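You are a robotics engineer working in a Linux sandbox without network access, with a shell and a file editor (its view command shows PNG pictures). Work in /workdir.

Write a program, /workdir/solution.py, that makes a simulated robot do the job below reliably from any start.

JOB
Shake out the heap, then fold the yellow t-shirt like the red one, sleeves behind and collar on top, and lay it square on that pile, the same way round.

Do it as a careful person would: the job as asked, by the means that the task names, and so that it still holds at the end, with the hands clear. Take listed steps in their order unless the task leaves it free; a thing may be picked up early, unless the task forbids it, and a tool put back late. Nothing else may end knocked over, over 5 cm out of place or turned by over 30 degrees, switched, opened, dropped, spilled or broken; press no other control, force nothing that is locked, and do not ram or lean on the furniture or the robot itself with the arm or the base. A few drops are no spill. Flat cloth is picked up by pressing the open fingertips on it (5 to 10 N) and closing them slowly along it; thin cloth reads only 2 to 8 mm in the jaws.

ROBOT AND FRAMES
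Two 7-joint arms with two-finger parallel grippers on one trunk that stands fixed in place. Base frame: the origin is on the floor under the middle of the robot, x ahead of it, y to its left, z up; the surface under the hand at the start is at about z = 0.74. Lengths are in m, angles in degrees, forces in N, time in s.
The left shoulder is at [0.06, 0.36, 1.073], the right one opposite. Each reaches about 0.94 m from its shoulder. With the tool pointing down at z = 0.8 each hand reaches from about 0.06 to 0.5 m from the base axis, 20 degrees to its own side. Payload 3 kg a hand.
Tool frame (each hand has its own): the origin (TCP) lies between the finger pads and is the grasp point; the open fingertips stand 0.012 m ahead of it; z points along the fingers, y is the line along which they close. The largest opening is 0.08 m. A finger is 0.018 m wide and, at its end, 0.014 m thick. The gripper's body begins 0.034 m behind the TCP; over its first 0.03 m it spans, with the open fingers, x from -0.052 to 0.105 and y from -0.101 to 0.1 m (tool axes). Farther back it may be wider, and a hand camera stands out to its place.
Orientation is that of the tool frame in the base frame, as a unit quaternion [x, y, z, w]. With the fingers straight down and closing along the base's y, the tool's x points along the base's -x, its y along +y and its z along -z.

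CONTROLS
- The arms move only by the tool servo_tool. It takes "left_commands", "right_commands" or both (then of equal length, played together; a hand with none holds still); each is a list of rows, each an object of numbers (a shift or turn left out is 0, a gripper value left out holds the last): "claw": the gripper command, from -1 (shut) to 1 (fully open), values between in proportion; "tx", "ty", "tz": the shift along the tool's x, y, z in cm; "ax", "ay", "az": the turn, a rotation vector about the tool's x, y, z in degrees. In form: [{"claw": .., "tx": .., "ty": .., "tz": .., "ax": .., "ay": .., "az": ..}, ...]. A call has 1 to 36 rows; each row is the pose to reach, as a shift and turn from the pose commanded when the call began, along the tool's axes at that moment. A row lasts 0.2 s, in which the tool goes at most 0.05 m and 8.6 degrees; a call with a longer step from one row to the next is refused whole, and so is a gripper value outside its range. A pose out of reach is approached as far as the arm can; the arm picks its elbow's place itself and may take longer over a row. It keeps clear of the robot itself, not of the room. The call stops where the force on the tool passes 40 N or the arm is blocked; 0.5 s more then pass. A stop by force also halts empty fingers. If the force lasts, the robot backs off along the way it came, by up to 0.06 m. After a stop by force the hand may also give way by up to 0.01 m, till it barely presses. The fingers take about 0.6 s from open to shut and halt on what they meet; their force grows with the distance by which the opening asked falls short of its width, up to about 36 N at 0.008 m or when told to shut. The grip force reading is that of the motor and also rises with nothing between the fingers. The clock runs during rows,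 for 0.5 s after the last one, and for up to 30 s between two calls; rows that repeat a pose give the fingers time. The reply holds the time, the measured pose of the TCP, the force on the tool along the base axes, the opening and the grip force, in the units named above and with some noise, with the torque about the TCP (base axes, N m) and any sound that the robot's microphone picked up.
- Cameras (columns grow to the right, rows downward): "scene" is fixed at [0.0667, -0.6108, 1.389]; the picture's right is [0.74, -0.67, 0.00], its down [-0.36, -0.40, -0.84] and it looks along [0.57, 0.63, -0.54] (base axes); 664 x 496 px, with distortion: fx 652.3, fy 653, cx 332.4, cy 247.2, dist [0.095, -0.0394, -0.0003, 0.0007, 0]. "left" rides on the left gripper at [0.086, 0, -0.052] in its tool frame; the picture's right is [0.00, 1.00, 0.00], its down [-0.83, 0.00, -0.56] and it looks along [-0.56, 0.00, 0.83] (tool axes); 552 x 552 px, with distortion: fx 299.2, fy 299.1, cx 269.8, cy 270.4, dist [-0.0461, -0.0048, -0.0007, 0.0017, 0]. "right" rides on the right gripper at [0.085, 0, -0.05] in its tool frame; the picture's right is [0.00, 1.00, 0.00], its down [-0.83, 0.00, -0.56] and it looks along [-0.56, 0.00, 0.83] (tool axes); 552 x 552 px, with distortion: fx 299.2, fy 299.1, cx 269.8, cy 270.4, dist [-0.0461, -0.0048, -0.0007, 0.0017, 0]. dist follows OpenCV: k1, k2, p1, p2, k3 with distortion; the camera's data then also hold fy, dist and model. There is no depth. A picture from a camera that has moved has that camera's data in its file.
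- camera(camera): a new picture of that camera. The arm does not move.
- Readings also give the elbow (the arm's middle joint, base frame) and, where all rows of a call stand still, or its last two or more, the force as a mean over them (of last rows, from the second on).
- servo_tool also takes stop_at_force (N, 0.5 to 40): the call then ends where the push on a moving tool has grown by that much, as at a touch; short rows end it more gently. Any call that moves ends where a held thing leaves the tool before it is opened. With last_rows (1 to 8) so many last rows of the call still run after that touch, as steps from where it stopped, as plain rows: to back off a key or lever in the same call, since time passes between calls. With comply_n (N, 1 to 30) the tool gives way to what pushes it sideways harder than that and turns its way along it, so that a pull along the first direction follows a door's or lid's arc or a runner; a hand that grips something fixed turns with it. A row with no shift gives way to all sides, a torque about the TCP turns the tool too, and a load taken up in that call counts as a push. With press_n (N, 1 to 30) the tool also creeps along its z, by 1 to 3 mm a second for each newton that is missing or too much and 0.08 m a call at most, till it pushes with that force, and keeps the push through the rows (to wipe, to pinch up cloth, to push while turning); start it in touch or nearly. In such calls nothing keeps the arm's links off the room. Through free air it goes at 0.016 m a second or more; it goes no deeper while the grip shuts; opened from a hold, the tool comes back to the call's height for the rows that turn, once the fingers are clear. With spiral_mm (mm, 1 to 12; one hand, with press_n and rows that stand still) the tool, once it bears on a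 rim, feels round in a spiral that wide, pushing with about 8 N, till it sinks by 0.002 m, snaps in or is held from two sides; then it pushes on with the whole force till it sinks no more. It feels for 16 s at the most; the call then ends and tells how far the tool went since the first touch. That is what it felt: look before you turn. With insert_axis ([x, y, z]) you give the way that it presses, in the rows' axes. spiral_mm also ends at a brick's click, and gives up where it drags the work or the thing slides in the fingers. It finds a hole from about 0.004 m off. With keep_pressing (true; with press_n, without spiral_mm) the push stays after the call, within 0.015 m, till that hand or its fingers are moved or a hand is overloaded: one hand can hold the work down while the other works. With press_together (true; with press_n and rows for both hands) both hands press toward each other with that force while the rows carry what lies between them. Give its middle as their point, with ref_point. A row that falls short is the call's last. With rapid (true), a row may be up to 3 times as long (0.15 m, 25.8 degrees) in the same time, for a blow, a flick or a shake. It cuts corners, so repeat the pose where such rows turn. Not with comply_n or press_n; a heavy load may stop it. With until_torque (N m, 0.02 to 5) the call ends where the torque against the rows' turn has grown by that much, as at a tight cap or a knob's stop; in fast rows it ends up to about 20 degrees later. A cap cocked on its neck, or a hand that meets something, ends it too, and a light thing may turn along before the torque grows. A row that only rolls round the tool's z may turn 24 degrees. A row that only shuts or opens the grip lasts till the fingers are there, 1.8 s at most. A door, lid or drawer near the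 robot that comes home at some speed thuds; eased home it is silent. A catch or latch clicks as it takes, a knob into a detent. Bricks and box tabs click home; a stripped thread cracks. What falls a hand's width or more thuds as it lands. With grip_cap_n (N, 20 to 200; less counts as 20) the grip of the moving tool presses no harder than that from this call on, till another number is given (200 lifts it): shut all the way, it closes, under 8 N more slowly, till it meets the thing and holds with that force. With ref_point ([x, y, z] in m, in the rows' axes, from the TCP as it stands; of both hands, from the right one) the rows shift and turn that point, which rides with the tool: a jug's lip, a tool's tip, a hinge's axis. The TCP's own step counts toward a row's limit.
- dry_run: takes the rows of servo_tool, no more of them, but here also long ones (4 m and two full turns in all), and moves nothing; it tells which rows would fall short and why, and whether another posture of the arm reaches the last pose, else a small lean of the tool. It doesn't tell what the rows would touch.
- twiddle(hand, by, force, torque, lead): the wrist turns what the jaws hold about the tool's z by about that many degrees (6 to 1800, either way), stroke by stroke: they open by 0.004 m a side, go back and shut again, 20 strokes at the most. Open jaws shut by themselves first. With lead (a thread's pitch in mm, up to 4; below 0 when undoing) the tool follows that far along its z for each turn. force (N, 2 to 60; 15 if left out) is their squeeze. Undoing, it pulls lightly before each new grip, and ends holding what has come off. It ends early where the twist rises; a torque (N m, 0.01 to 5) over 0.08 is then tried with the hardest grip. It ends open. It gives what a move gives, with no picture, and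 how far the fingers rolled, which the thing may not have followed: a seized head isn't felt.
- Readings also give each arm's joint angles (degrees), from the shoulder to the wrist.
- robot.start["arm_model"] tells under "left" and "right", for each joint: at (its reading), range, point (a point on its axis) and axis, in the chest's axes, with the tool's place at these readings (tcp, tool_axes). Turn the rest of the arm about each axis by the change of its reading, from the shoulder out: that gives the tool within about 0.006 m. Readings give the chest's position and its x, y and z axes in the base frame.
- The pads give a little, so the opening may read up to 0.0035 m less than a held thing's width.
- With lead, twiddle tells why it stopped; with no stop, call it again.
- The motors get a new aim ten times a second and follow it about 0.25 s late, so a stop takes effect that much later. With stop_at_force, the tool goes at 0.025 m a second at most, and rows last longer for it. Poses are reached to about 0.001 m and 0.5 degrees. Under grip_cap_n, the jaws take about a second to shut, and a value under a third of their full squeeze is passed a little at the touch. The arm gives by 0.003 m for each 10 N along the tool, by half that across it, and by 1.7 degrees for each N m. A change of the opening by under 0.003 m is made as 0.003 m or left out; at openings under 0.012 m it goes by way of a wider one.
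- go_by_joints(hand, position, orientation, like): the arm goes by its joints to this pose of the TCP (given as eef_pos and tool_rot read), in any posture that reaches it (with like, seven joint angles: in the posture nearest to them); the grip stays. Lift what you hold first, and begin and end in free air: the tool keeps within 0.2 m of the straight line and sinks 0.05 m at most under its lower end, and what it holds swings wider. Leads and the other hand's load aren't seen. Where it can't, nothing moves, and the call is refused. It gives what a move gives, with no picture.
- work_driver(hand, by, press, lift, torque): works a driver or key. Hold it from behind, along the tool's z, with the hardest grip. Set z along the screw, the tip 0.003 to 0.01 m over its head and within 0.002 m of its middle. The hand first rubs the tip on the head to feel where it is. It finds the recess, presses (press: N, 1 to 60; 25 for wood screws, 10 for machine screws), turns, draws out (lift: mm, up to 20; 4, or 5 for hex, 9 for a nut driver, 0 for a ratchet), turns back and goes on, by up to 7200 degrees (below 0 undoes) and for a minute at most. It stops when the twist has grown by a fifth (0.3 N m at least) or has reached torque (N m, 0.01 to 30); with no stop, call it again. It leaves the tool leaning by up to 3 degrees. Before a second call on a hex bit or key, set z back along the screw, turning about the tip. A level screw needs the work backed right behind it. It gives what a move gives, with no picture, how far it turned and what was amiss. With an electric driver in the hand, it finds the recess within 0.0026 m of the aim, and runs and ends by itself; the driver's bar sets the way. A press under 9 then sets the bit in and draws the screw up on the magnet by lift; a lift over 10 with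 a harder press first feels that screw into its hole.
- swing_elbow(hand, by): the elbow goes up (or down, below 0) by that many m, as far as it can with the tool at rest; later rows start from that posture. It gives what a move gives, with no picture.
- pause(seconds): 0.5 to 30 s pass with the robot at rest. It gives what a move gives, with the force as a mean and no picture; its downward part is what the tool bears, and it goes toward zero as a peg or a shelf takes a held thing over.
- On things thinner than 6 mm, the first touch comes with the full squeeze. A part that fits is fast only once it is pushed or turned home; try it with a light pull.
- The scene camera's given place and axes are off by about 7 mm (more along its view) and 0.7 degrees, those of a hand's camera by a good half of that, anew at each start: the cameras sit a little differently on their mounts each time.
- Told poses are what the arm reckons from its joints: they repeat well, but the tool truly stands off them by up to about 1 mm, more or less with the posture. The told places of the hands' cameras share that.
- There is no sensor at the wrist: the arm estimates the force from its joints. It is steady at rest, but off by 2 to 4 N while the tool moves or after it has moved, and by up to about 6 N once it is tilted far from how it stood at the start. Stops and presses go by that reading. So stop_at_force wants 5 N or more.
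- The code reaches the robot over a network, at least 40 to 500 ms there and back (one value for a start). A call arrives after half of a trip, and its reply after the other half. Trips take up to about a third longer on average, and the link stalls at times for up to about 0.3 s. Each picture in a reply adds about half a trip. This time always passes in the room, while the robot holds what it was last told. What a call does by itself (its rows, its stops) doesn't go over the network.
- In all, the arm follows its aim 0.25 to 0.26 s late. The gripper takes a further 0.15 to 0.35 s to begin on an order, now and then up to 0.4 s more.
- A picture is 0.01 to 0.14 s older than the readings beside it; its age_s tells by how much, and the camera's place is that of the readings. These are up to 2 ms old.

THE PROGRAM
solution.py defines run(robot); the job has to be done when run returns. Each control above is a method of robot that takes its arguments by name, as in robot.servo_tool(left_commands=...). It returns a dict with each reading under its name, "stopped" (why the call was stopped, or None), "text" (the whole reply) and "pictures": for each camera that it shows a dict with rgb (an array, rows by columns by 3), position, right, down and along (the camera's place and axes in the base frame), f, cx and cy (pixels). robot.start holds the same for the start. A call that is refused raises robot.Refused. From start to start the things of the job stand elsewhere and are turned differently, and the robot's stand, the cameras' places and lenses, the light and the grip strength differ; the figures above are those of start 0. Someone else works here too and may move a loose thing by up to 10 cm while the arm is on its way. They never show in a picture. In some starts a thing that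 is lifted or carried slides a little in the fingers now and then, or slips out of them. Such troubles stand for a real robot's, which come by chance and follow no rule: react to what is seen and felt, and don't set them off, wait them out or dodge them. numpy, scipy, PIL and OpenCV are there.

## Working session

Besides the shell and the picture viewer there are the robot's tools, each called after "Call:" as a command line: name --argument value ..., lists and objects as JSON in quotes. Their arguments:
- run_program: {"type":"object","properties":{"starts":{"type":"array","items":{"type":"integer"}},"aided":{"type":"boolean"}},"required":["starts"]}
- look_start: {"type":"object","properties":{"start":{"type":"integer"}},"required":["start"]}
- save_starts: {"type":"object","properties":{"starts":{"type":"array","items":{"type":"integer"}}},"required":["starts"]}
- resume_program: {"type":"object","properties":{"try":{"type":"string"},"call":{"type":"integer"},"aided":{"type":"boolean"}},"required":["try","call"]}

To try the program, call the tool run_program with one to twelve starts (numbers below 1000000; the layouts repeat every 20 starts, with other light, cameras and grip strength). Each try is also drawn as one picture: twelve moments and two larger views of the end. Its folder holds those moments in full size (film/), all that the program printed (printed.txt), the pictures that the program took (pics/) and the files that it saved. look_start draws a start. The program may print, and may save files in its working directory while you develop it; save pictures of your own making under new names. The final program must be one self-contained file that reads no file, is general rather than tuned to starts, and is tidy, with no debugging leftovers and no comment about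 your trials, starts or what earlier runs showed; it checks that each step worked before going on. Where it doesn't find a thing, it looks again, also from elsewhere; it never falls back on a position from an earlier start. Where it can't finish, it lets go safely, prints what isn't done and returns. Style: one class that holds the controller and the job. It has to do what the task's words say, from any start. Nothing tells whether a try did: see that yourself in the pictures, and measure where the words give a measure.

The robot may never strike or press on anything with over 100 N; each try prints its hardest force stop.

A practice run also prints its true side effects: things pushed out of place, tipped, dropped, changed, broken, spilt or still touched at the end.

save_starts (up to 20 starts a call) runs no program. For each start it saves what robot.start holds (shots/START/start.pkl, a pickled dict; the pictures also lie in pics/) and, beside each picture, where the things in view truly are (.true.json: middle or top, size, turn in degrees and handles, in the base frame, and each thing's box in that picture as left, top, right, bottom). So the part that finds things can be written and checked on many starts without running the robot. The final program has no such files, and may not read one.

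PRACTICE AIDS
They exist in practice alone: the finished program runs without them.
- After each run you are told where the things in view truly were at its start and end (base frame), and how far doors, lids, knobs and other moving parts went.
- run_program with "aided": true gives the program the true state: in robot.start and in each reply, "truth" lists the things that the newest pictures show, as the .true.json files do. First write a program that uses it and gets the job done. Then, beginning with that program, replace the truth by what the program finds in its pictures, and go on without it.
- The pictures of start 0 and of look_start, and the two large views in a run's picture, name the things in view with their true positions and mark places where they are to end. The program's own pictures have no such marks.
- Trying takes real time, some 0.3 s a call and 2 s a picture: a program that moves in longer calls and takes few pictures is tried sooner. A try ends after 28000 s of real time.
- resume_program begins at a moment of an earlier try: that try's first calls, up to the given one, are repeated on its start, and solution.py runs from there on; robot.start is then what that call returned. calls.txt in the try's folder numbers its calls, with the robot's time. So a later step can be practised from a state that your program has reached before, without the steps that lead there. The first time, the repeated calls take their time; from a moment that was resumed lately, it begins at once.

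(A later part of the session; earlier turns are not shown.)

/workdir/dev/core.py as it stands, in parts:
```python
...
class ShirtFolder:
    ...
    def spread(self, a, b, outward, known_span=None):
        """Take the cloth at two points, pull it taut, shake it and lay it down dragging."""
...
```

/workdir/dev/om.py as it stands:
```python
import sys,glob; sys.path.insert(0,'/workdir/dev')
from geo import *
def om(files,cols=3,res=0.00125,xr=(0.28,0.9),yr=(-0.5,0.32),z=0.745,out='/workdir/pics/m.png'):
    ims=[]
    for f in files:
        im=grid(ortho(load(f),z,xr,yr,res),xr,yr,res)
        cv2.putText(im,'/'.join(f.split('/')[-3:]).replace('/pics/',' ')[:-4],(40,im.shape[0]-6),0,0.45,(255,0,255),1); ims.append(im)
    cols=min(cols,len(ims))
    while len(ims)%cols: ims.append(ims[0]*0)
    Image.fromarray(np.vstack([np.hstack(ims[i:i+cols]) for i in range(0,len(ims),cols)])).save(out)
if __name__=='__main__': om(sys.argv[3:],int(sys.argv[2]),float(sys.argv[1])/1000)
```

View /workdir/pics/m2.png

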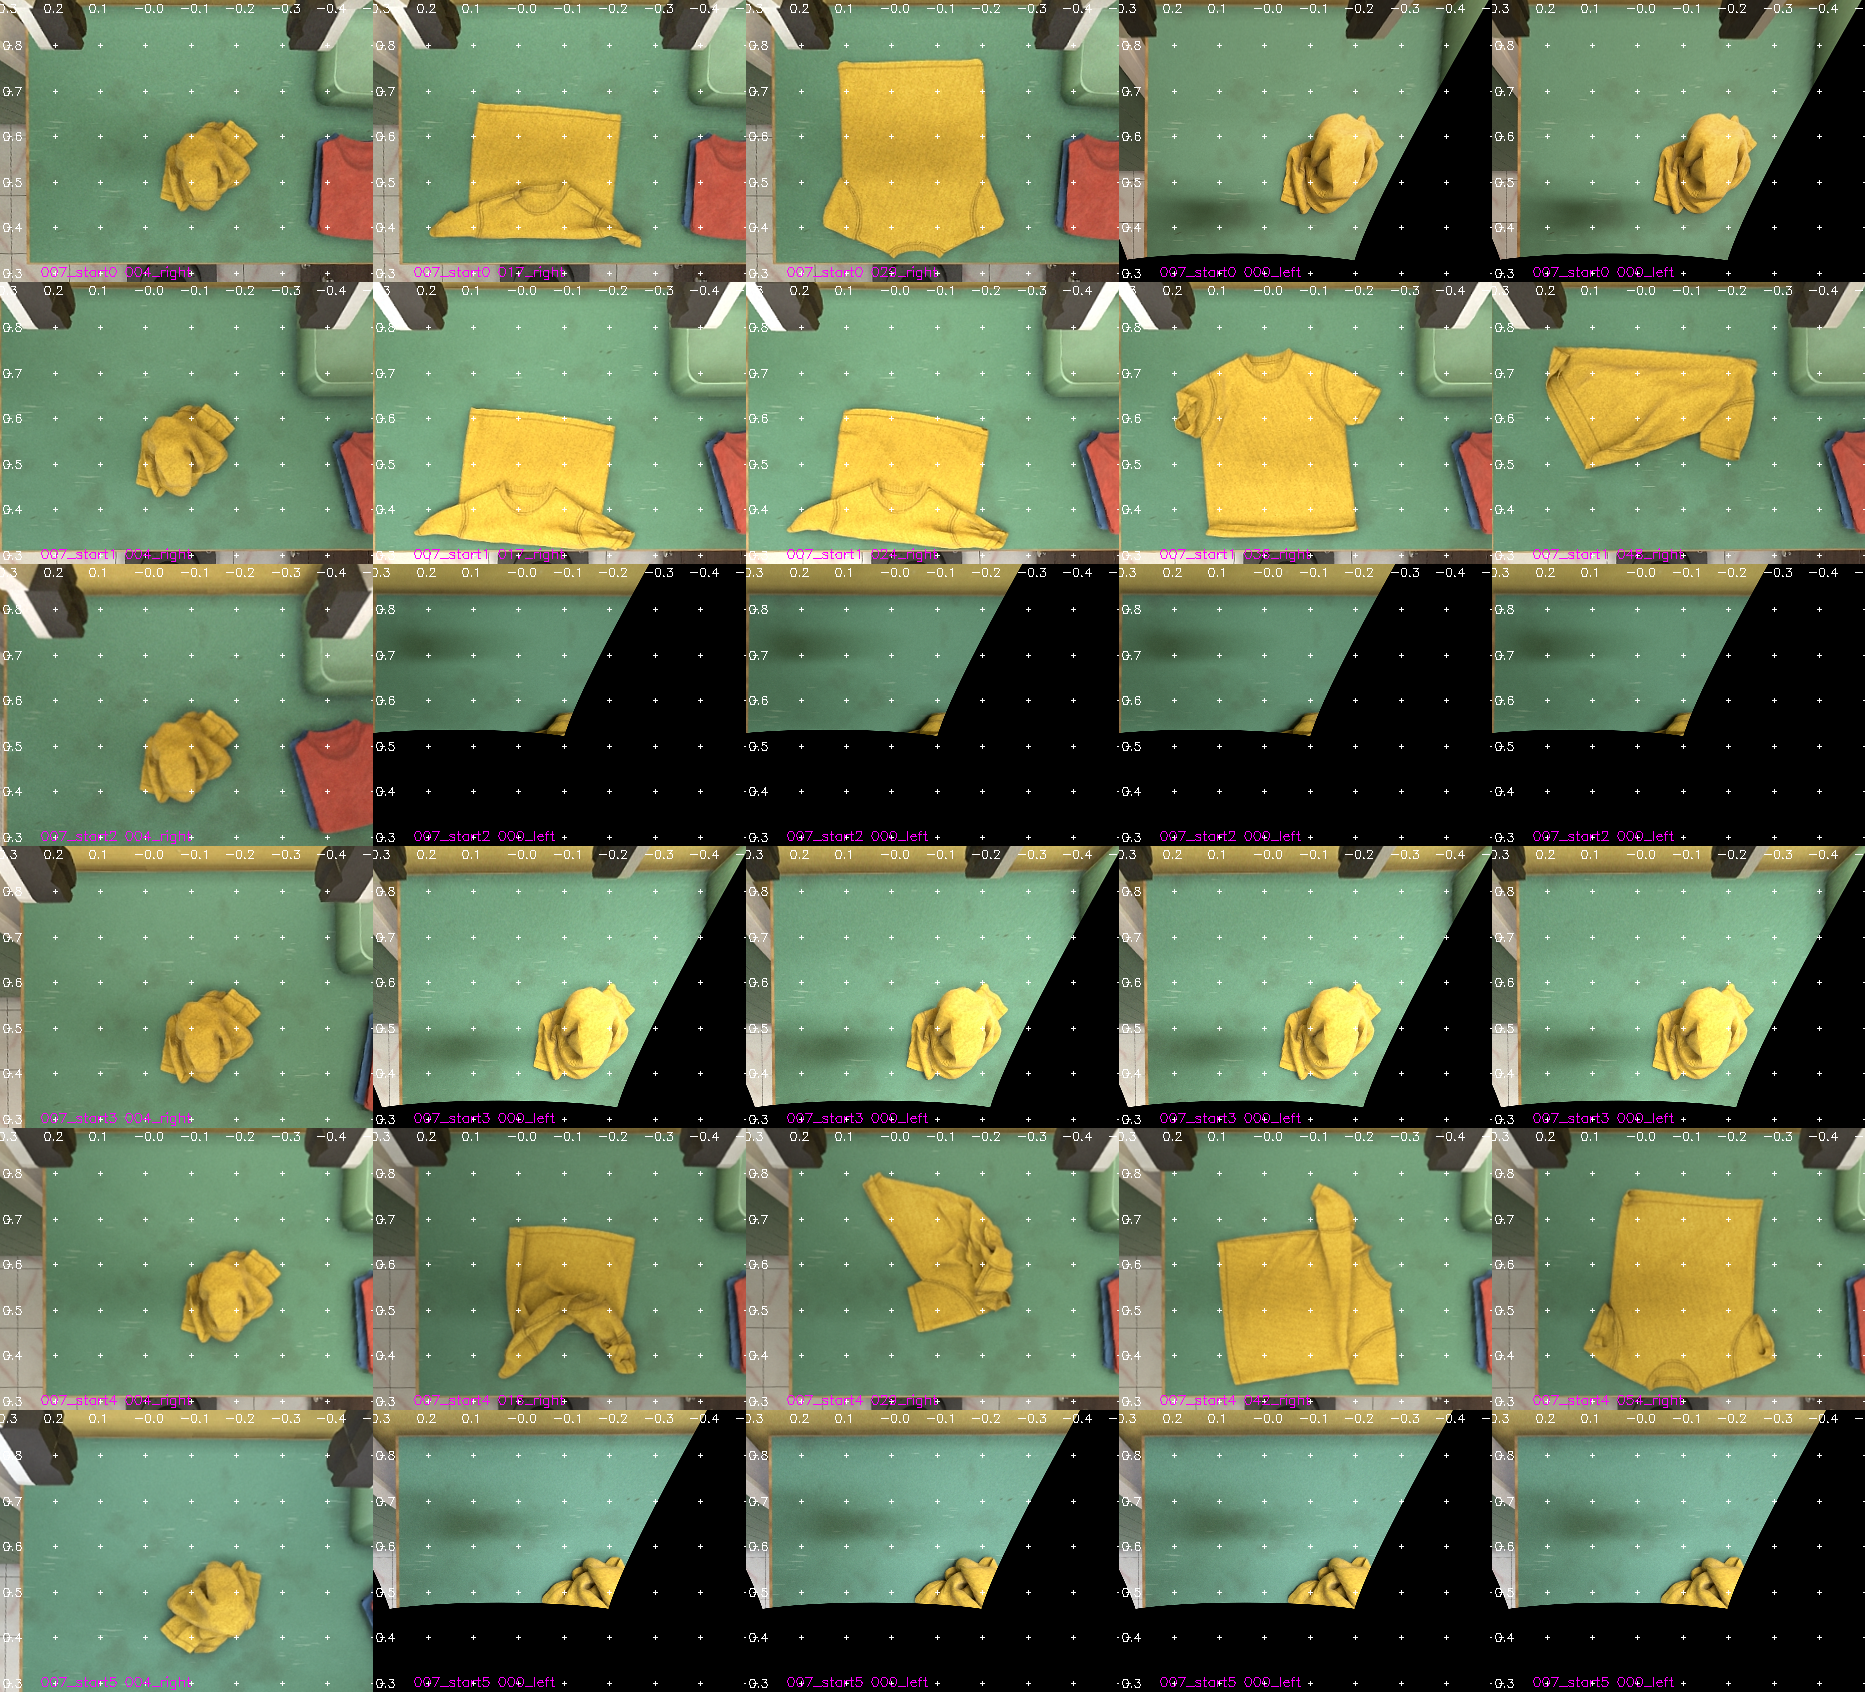

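View /workdir/pics/m.png

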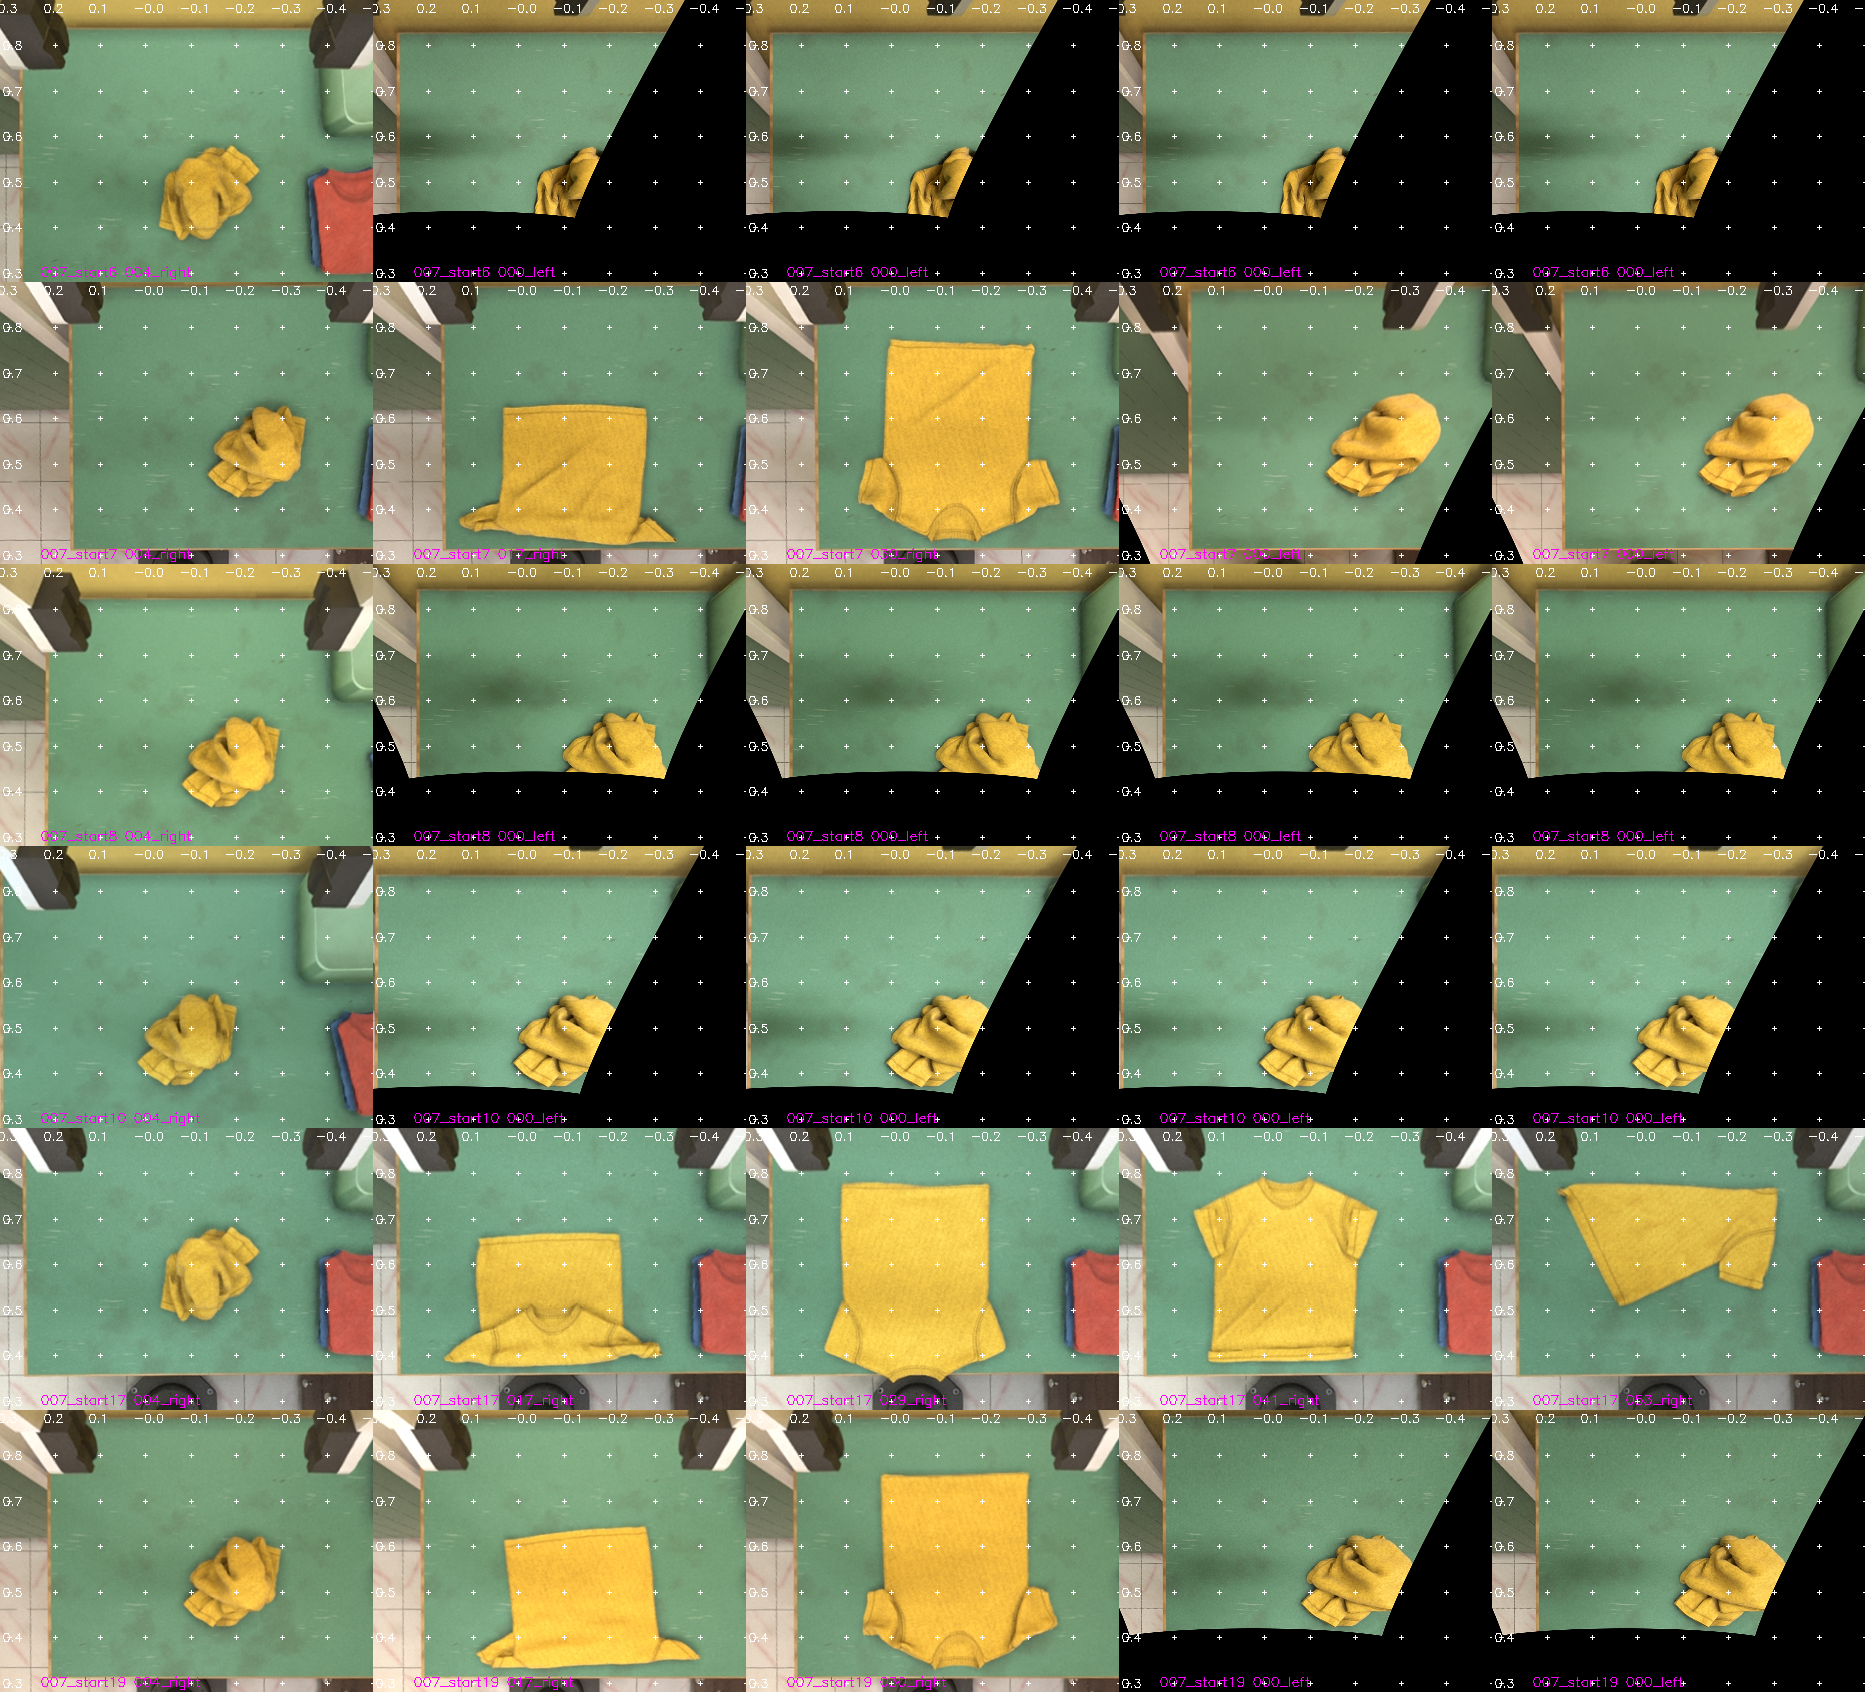

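```bash
cd /workdir
for i in 2 3 5; do tail -n 1 runs/007_start$i/log.txt | cut -c1-330; done; sed -n 8,13p runs/007_start4/log.txt | cut -c1-220; sed -n 17,20p runs/007_start1/log.txt | cut -c1-220;  python3 - <<'EOF'
import sys; sys.path.insert(0,'dev')
from om import *
om(['runs/007_start1/pics/036_right.png','runs/007_start0/pics/029_right.png','runs/007_start19/pics/030_right.png'],3,0.00095,(0.30,0.80),(-0.39,0.22))
EOF
```

```text
12 overview/see_shirt t=32.0 r=366 L[0.328,0.268,0.885] F[-1.7,-1.2,-0.4] g79.9 R[0.31,-0.222,0.801] F[2.3,-0.2,-1.4] g79.9  right hand out of reach, approached as far as the arm can: row 1 (row 1: joint 4 at its end (1 is at the shoulder); short by 0.096 m and 18.0 degrees)
12 overview/see_shirt t=27.7 r=326 L[0.329,0.22,0.852] F[-0.8,0.3,-1.3] g79.5 R[0.314,-0.337,0.789] F[-1.3,-1.5,0.4] g79.6  right hand out of reach, approached as far as the arm can: row 1 (row 1: joint 4 at its end (1 is at the shoulder); short by 0.104 m and 18.0 degrees)
12 overview/see_shirt t=31.1 r=328 L[0.321,0.203,0.915] F[0.4,-1.9,0.1] g79.7 R[0.312,-0.313,0.894] F[-3.8,-3.3,-0.4] g80.0  right hand out of reach, approached as far as the arm can: row 1 (row 1: joint 5, 6 at its end (1 is at the shoulder); short by 0.062 m and 12.0 degre
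6 pinch/spread t=10.1 r=65 L[0.471,-0.094,0.754] F[-0.9,1.1,8.5] g4.1 R[0.579,-0.277,0.755] F[-0.7,-0.7,7.4] g3.1 
7 spread t=13.0 r=130 L[0.515,-0.004,1.166] F[-4.1,-0.3,-1.4] g3.8 R[0.516,-0.211,1.167] F[-0.9,2.4,-0.4] g3.1 
8 spread t=15.2 r=170 L[0.515,0.027,1.167] F[-0.7,0.3,1.0] g3.8 R[0.516,-0.241,1.167] F[0.8,0.7,0.4] g3.1 stopped in row 4 (left hand): the force on the tool changed by as much as was asked; the c
9 spread t=17.0 r=199 L[0.515,0.023,1.19] F[-0.5,-0.5,-1.6] g3.8 R[0.515,-0.237,1.19] F[0.0,0.3,-1.1] g3.1 
10 spread t=21.6 r=272 L[0.363,0.024,0.77] F[-0.5,-1.9,-0.9] g3.8 R[0.363,-0.235,0.77] F[1.2,1.0,-0.3] g3.1 
11 let_go/spread t=23.7 r=301 L[0.362,0.024,0.87] F[0.0,0.3,0.0] g39.8 R[0.363,-0.235,0.87] F[1.6,1.6,0.5] g40.1 
14 pinch/spread t=29.8 r=342 L[0.608,0.093,0.772] F[-0.1,0.9,0.6] g39.8 R[0.571,-0.196,0.772] F[0.7,2.3,0.9] g39.7 
15 pinch/spread t=33.9 r=381 L[0.609,0.092,0.755] F[-2.1,2.5,8.6] g5.7 R[0.57,-0.195,0.755] F[0.7,0.9,4.3] g0.8 
16 let_go/spread t=36.6 r=397 L[0.608,0.093,0.85] F[-0.8,-0.2,0.0] g39.7 R[0.571,-0.194,0.854] F[0.4,1.0,0.6] g39.8 
17 overview/see_shirt t=39.2 r=400 L[0.399,0.421,1.1] F[-0.1,0.5,-0.5] g79.7 R[0.542,-0.1,1.23] F[0.6,1.3,0.0] g79.8 
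```

View /workdir/pics/m.png

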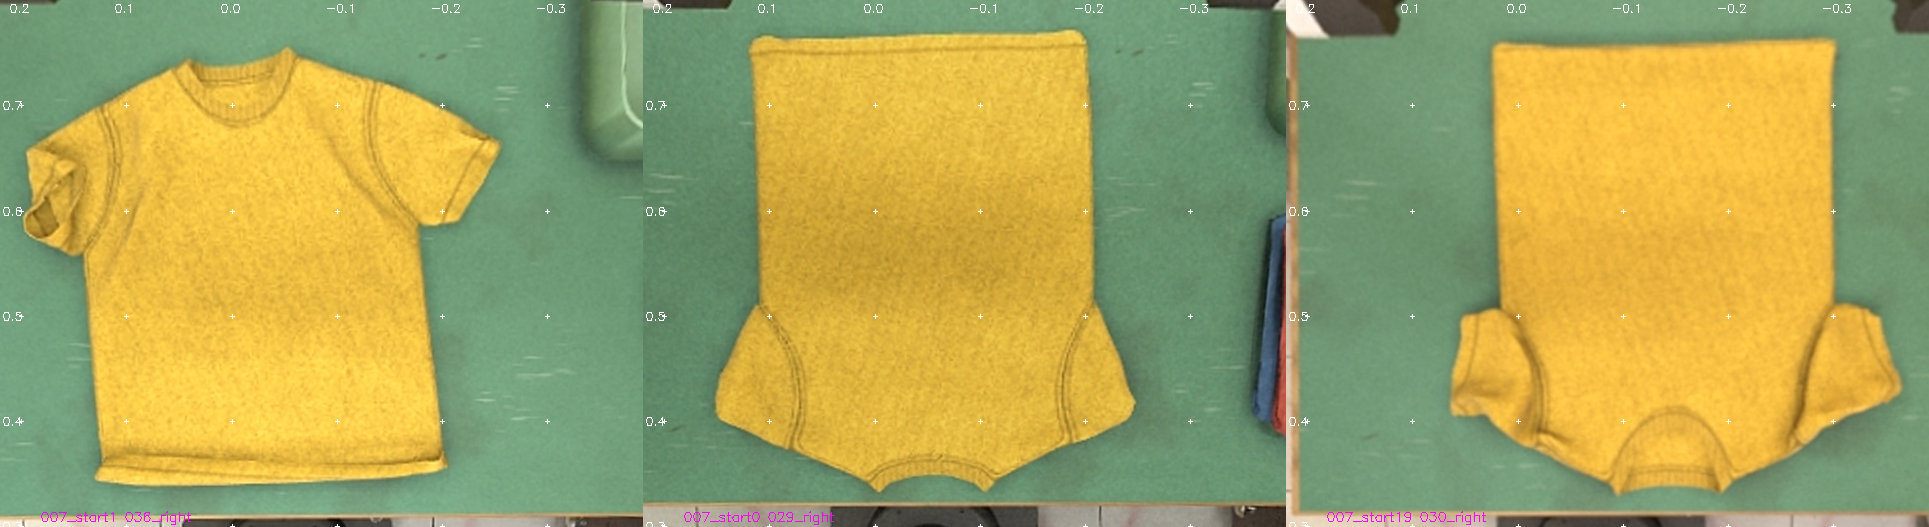

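```bash
cd /workdir; cat dev/core.py; cat dev/wrap.py; cat dev/b.sh; cat dev/exp.py
```

```text
import cv2
import numpy as np
from scipy.spatial.transform import Rotation

HANDS = ("left", "right")
SIDE = {"left": 1.0, "right": -1.0}
TABLE_Z = 0.74
CELL = 0.002                    # m per cell of the top-down map
MAP_X, MAP_Y = (0.16, 1.04), (-0.86, 0.50)
OPEN, SHUT = 1.0, -1.0


def unit(v):
    return np.asarray(v, float) / max(np.linalg.norm(v), 1e-9)


def across(v):
    """The plane vector v turned a quarter turn to the left."""
    return np.array([-v[1], v[0]])


def heading(v):
    return float(np.degrees(np.arctan2(v[1], v[0])))


def direction(degrees):
    return np.array([np.cos(np.radians(degrees)), np.sin(np.radians(degrees))])


def wrap(degrees, about=0.0, period=360.0):
    return (degrees - about + period / 2) % period - period / 2 + about


class Trouble(Exception):
    """A step did not go as planned."""


class ShirtFolder:
    def __init__(self, robot):
        self.robot = robot
        self.state = dict(robot.start)
        self.shoulder = {h: np.array(robot.start["chest position"]) + robot.start["arm_model"][h]["point"][0]
                         for h in HANDS}
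        self.yaw = {h: 0.0 for h in HANDS}
        self.lean = {h: np.zeros(2) for h in HANDS}
        xs = np.arange(*MAP_X, CELL)
        ys = np.arange(*MAP_Y, CELL)
        self.grid = np.stack(np.meshgrid(xs, ys, indexing="ij"), -1)

    # ------------------------------------------------------------------ motion

    @staticmethod
    def attitude(yaw, lean):
        """Fingers down, turned by yaw about the vertical, their tips then leant along the plane vector lean (degrees)."""
        return (Rotation.from_rotvec([lean[1], -lean[0], 0.0], degrees=True)
                * Rotation.from_euler("z", yaw, degrees=True) * Rotation.from_quat([0, 1, 0, 0]))

    def place(self, hand):
        return np.array(self.state[hand + "_eef_pos"])

    def gap(self, hand):
        return self.state[hand + "_finger_gap"]

    @staticmethod
    def claw(opening):
        return opening / 0.04 - 1.0

    def stretch_of(self, hand, point, lean=(0.0, 0.0)):
        """Distance from the shoulder to the wrist's centre for a tool pose."""
        axis = self.attitude(0.0, lean).apply([0, 0, 1])
        arm = np.asarray(point) - 0.207 * axis - self.shoulder[hand]
        along = arm @ axis
        return float(np.hypot(along, np.linalg.norm(arm - along * axis) - 0.088))

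    def reaches(self, hand, point, lean=(0.0, 0.0)):
        return self.stretch_of(hand, point, lean) < 0.705

    def lean_to_reach(self, hand, point, most=40.0):
        """The least outward lean of the tool with which the hand gets to the point."""
        out = unit(np.asarray(point[:2]) - self.shoulder[hand][:2])
        for angle in np.arange(0.0, most, 2.0):
            if self.reaches(hand, point, angle * out):
                return angle * out
        return most * out

    def move(self, step=0.11, settle=1, **ways):
        """Lead the hands together through waypoints (dicts with any of at, yaw, lean and claw)."""
        options = {key: ways.pop(key) for key in list(ways) if key not in HANDS}
        ways = {h: w if isinstance(w, list) else [w] for h, w in ways.items()}
        turn = min(22.0, 160.0 * step) if step <= 0.05 else 22.0
        now = {h: np.r_[self.place(h), self.yaw[h], self.lean[h]] for h in ways}
        paths = {h: [] for h in ways}
        for k in range(max(map(len, ways.values()))):
            goal, claw = {}, {}
            for h, way in ways.items():
                point = way[min(k, len(way) - 1)]
                goal[h] = np.r_[point.get("at", now[h][:3]), point.get("yaw", now[h][3]), point.get("lean", now[h][4:])]
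                claw[h] = point.get("claw")
            count = max(1, *(int(np.ceil(max(np.linalg.norm(goal[h][:3] - now[h][:3]) / step,
                                             np.linalg.norm(goal[h][3:] - now[h][3:]) / turn))) for h in ways))
            for h in ways:
                paths[h] += [(now[h] + (goal[h] - now[h]) * i / count, claw[h]) for i in range(1, count + 1)]
            now = goal
        if step > 0.05:
            options["rapid"] = True
        for h in ways:
            paths[h] += [(now[h], None)] * settle
        total = len(next(iter(paths.values())))
        for first in range(0, total, 36):
            if not self.play({h: path[first:first + 36] for h, path in paths.items()}, **options):
                return False
        return True

    def play(self, paths, **options):
        """One servo call through poses given in the base frame; tells whether it ran to its end."""
        commands = {}
        for h, path in paths.items():
            back = Rotation.from_quat(self.state[h + "_tool_rot"]).inv()
            rows = []
            for pose, claw in path:
                shift = back.apply(pose[:3] - self.place(h)) * 100.0
                turn = (back * self.attitude(pose[3], pose[4:])).as_rotvec(degrees=True)
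                row = dict(zip(("tx", "ty", "tz", "ax", "ay", "az"), map(float, [*shift, *turn])))
                if claw is not None:
                    row["claw"] = float(claw)
                rows.append(row)
            commands[h + "_commands"] = rows
        reply = self.robot.servo_tool(**commands, **options)
        self.state.update(reply)
        for h, path in paths.items():
            self.read_attitude(h, path)
        return not reply["stopped"] and "out of reach" not in reply["text"]

    def read_attitude(self, hand, path):
        """Yaw and lean from the measured orientation, the yaw counted on from the nearest pose of the path."""
        measured = Rotation.from_quat(self.state[hand + "_tool_rot"])
        axis = measured.apply([0, 0, 1])
        self.lean[hand] = unit(axis[:2]) * np.degrees(np.arccos(np.clip(-axis[2], -1, 1)))
        yaw = heading((self.attitude(0.0, self.lean[hand]) * Rotation.from_quat([0, 1, 0, 0])).inv()
                      .apply(measured.apply([-1, 0, 0])))
        nearest = min((pose for pose, _ in path[::-1]),
                      key=lambda pose: np.linalg.norm(pose[:3] - self.place(hand)) + abs(wrap(pose[3] - yaw)) / 500)
        self.yaw[hand] = wrap(yaw, nearest[3])

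    def go(self, **ways):
        if not self.move(**ways):
            raise Trouble("a move was cut short")

    def rest_pose(self, hand):
        return dict(at=[0.40, 0.42 if hand == "left" else -0.50, 1.10], yaw=-SIDE[hand] * 45.0, lean=(0, 0), claw=OPEN)

    # -------------------------------------------------------------- perception

    def picture(self, camera):
        return self.robot.camera(camera=camera)["pictures"][camera]

    @staticmethod
    def project(picture, points):
        offset = points - np.asarray(picture["position"])
        depth = np.maximum(offset @ np.asarray(picture["along"]), 1e-3)
        x = offset @ np.asarray(picture["right"]) / depth
        y = offset @ np.asarray(picture["down"]) / depth
        k1, k2, p1, p2, k3 = picture.get("dist", np.zeros(5))
        r2 = np.minimum(x * x + y * y, 3.0)
        radial = 1 + r2 * (k1 + r2 * (k2 + r2 * k3))
        u = picture["f"] * (x * radial + 2 * p1 * x * y + p2 * (r2 + 2 * x * x)) + picture["cx"]
        v = picture.get("fy", picture["f"]) * (y * radial + p1 * (r2 + 2 * y * y) + 2 * p2 * x * y) + picture["cy"]
        return u.astype(np.float32), v.astype(np.float32)

    def top_view(self, picture, height=0.005, grid=None):
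        """The picture laid onto the level plane that far over the table; black where it shows nothing."""
        grid = self.grid if grid is None else grid
        points = np.concatenate([grid, np.full(grid.shape[:2] + (1,), TABLE_Z + height)], -1)
        return cv2.remap(picture["rgb"], *self.project(picture, points), cv2.INTER_LINEAR).astype(np.float32)

    @staticmethod
    def colours(view):
        """Masks of the green mat and of yellow and red cloth."""
        r, g, b = np.moveaxis(cv2.GaussianBlur(view, (0, 0), 0.6) + 1.0, -1, 0)
        lit = r + g + b > 60
        return dict(green=lit & (g > 1.1 * r) & (g > 0.9 * b),
                    yellow=lit & (r > 0.97 * g) & (g > 0.58 * r) & (b < 0.62 * g),
                    red=lit & (g < 0.55 * r) & (b > 0.6 * g) & (b < 0.7 * r))

    @staticmethod
    def largest(mask, opening=3):
        """The largest connected piece of a mask, without holes."""
        mask = cv2.morphologyEx(mask.astype(np.uint8), cv2.MORPH_OPEN, np.ones((opening, opening), np.uint8))
        outlines, _ = cv2.findContours(mask, cv2.RETR_EXTERNAL, cv2.CHAIN_APPROX_NONE)
        piece = np.zeros_like(mask)
        if outlines:
            cv2.drawContours(piece, [max(outlines, key=cv2.contourArea)], -1, 1, -1)
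        return piece.astype(bool)

    def outline(self, mask):
        """Points along the rim of a mask, in the base frame."""
        outlines, _ = cv2.findContours(mask.astype(np.uint8), cv2.RETR_EXTERNAL, cv2.CHAIN_APPROX_NONE)
        cells = max(outlines, key=len)[:, 0]
        return self.grid[cells[:, 1], cells[:, 0]]

    def overview(self, middle=(0.56, -0.10)):
        """A picture from high over the table, the other hand out of the way."""
        self.go(right=dict(at=[middle[0] - 0.01, middle[1], 1.23], yaw=0.0, lean=(-22, 0), claw=OPEN),
                left=self.rest_pose("left"))
        return self.picture("right")

    def survey(self):
        """Find the free part of the table."""
        picture = self.overview((0.52, -0.14))
        masks = self.colours(self.top_view(picture, 0.0))
        mat = self.largest(masks["green"], 5)
        x, y = self.grid[..., 0], self.grid[..., 1]
        middle = np.median(self.grid[mat], axis=0)
        columns = np.abs(y[0] - middle[1] - 0.05) < 0.12
        rows = np.abs(x[:, 0] - middle[0] + 0.05) < 0.12
        self.near = float(np.median(np.where(mat, x, np.inf).min(0)[columns]))
        self.far = float(np.median(np.where(mat, x, -np.inf).max(0)[columns]))
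        self.left = float(np.median(np.where(mat, y, -np.inf).max(1)[rows]))
        red = self.largest(self.colours(self.top_view(picture, 0.04))["red"], 5)
        self.right = float(y[red].max()) + 0.02
        self.middle = (self.left + self.right) / 2
        self.on_table = (x > self.near + 0.002) & (x < self.far - 0.01) & (y < self.left - 0.002)

    def see_shirt(self):
        """The top view of the table and the shirt's mask in it."""
        view = self.top_view(self.overview((min(self.near + 0.24, 0.57), min(self.middle, -0.10))))
        mask = self.largest(self.colours(view)["yellow"] & self.on_table & (self.grid[..., 1] > self.right - 0.1))
        if mask.sum() * CELL ** 2 < 0.01:
            raise Trouble("the yellow shirt is not in sight")
        return view, mask

    # ---------------------------------------------------------------- gripping

    def pinch(self, grips, opening=0.04, top=0.02):
        """Press the open fingertips on the cloth and shut them. grips: hand -> (point, yaw)."""
        claw = self.claw(opening)
        lean = {h: self.lean_to_reach(h, [*point, TABLE_Z + 0.014], 24.0) for h, (point, _) in grips.items()}
        ways = {h: [dict(at=[*point, TABLE_Z + 0.15], yaw=yaw, lean=lean[h], claw=claw),
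                    dict(at=[*point, TABLE_Z + 0.08]), dict(at=[*point, TABLE_Z + 0.012 + top])]
                for h, (point, yaw) in grips.items()}
        self.go(**ways)
        rows = [dict(claw=claw)] * 7
        rows += [dict(claw=claw + (SHUT - claw) * min(1.0, (i + 1) / 5), tx=0.03 * (-1) ** i, az=0.3 * (-1) ** i)
                 for i in range(8)]
        self.state.update(self.robot.servo_tool(**{h + "_commands": rows for h in grips}, press_n=8))
        return all(self.gap(h) > 0.001 for h in grips)

    def let_go(self, hands, opening=0.04, rise=0.10):
        claw = self.claw(opening)
        self.move(step=0.05, settle=0, **{h: [dict(at=self.place(h) + [0, 0, z], claw=claw)
                                              for z in (0.001, 0.002, 0.003, 0.004, 0.02, rise)] for h in hands})

    # ---------------------------------------------------------------- spreading

    def pair_way(self, x, z, span, lean=0.0):
        """Waypoints of both hands holding a line across the table."""
        way = {}
        for h in HANDS:
            at = [x, self.middle + SIDE[h] * span / 2, z]
            need = self.lean_to_reach(h, at)
            way[h] = dict(at=at, yaw=-SIDE[h] * 90.0, lean=need if need.any() else (lean, 0.0))
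        return way

    def pair_move(self, stations, span, **options):
        ways = [self.pair_way(x, z, span) for x, z in stations]
        return self.move(**{h: [way[h] for way in ways] for h in HANDS}, **options)

    def spread(self, a, b, outward, known_span=None):
        """Take the cloth at two points, pull it taut, shake it and lay it down dragging."""
        a, b = (a, b) if a[1] > b[1] else (b, a)
        turn = heading(a - b) - 90.0
        if not self.pinch({"left": (a, turn - 90.0), "right": (b, turn + 90.0)}):
            self.let_go(HANDS)
            return None
        span = float(np.linalg.norm(a - b))
        x, z = self.near + 0.2, TABLE_Z + 0.43
        way = self.pair_way(x, z, span - 0.005)
        self.go(step=0.08, settle=0, **{h: [dict(at=self.place(h) + [0, 0, 0.1]), way[h]] for h in HANDS})
        self.pair_move([(x, z)], 0.54, step=0.01, settle=0, stop_at_force=5)
        span = float(self.place("left")[1] - self.place("right")[1]) - 0.008
        self.pair_move([(x, z + 0.08), (x, z - 0.03), (x, z + 0.08), (x, z - 0.03), (x, z + 0.02)], span, step=0.14, settle=0)
        if outward:
            end = min(self.near + 0.42, 0.75)
            stations = [(self.near - 0.06, z - 0.02), (self.near - 0.06, z - 0.10), (end - 0.10, TABLE_Z + 0.07)]
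        else:
            end = self.near + 0.05
            stations = [(self.near + 0.43, z), (self.near + 0.42, z - 0.06), (end + 0.07, TABLE_Z + 0.07)]
        self.pair_move(stations + [(end, TABLE_Z + 0.03)], span, step=0.07)
        held = [self.place(h)[:2] for h in HANDS]
        self.let_go(HANDS)
        return held

    def corners(self, mask, scale=0.025):
        """Convex corners of the outline as (point, inward direction, sharpness from 0 to 1)."""
        rim = self.outline(mask)
        step = int(scale / CELL)
        before, after = np.roll(rim, step, 0) - rim, np.roll(rim, -step, 0) - rim
        inward = (before / np.linalg.norm(before, axis=1)[:, None] + after / np.linalg.norm(after, axis=1)[:, None]) / 2
        sharp = np.linalg.norm(inward, axis=1)
        cells = np.round((rim + 0.008 * inward / (sharp[:, None] + 1e-9) - self.grid[0, 0]) / CELL).astype(int)
        sharp = sharp * mask[cells[:, 0], cells[:, 1]]
        found = []
        for i in np.argsort(-sharp):
            if sharp[i] > 0.25 and all(np.linalg.norm(rim[i] - other[0]) > 0.03 for other in found):
                found.append((rim[i], unit(inward[i]), float(sharp[i])))
        return found

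import time, pickle, traceback
LOG = open('log.txt', 'w')
def log(*a): print(*a, file=LOG, flush=True)
class Proxy:
    def __init__(s, r):
        s.r = r; s.start = r.start; s.Refused = r.Refused; s.t0 = time.time(); s.truth = r.start.get('truth'); s.n = 0; s.shots = []
    def shirt(s):
        for o in (s.truth or []):
            if 'yellow' in o['name']: return o
    def __getattr__(s, name):
        def f(**k):
            import inspect
            who = [fr.function for fr in inspect.stack(0)[1:7] if fr.function not in ('play', 'move', 'go', 'picture', 'pair_move', 'run', '<module>')][:2]
            rep = getattr(s.r, name)(**k); s.n += 1
            if rep.get('truth'): s.truth = rep['truth']
            if name == 'camera':
                c = k['camera']; o = s.shirt()
                s.shots.append(dict(n=s.n, cam=c, who=who, pic={a: b for a, b in rep['pictures'][c].items() if a != 'rgb'}, truth=s.truth))
                pickle.dump(s.shots, open('shots.pkl', 'wb'))
                log(s.n, 'CAM', c, who, *([o['lies_open'], 'top', o['top_z'], o['own_corners'], o['neck']] if o else []))
            elif 'time' in rep:
                odd = [l[:150] for l in rep['text'].split('\n') if any(w in l for w in ('reach', 'sound', 'short', 'left the', 'thud'))]
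                log(s.n, '/'.join(who), f"t={rep['time']} r={time.time()-s.t0:.0f}", *[f"{h[0].upper()}{np.round(rep[h+'_eef_pos'],3).tolist()} F{rep[h+'_contact_force']} g{rep[h+'_finger_gap']*1000:.1f}".replace(', ', ',') for h in HANDS if name != 'servo_tool' or h + '_commands' in k], (rep['stopped'] or '')[:90], *odd)
            return rep
        return f
#!/bin/bash
cat /workdir/dev/core.py /workdir/dev/wrap.py - > /workdir/solution.py
def run(robot):
    px=Proxy(robot); f=ShirtFolder(px); f.survey(); log('table',f.near,f.far,f.left,f.right)
    held=None; hist=[]
    try:
      for it in range(4):
        view,mask=f.see_shirt(); cs=f.corners(mask); o=px.shirt(); area=mask.sum()*CELL**2
        hist.append((round(area,3),o and o['lies_open']))
        if o and o['lies_open']>0.92: break
        pair=None; outward=it%2==1
        if o:
            H=np.array(o['own_corners'])[:2,:2]
            c=[min(cs,key=lambda q:np.linalg.norm(q[0]-h)) for h in H]
            if np.linalg.norm(H[0]-H[1])>0.27 and all(np.linalg.norm(q[0]-h)<0.025 for q,h in zip(c,H)): pair=c; hist.append('hem')
        if pair is None and held is None:
            pair=max(((p,q) for p in cs for q in cs),key=lambda w:np.linalg.norm(w[0][0]-w[1][0])+0.05*(w[0][2]+w[1][2]))
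        elif pair is None:
            x=held[0][0]
            c=max(cs,key=lambda q:abs(q[0][0]-x)+0.06*q[2])
            ends=[min(cs,key=lambda q:np.linalg.norm(q[0]-h)) for h in held]
            pair=(c,max(ends,key=lambda q:np.linalg.norm(q[0]-c[0])))
        a,b=[p+0.018*u for p,u,s in pair]; log('pair',a.round(3),b.round(3))
        held=f.spread(a,b,outward)
      else:
        view,mask=f.see_shirt(); hist.append((round(mask.sum()*CELL**2,3),px.shirt() and px.shirt()['lies_open']))
    except Trouble as e: print('trouble',e)
    print(hist)
```

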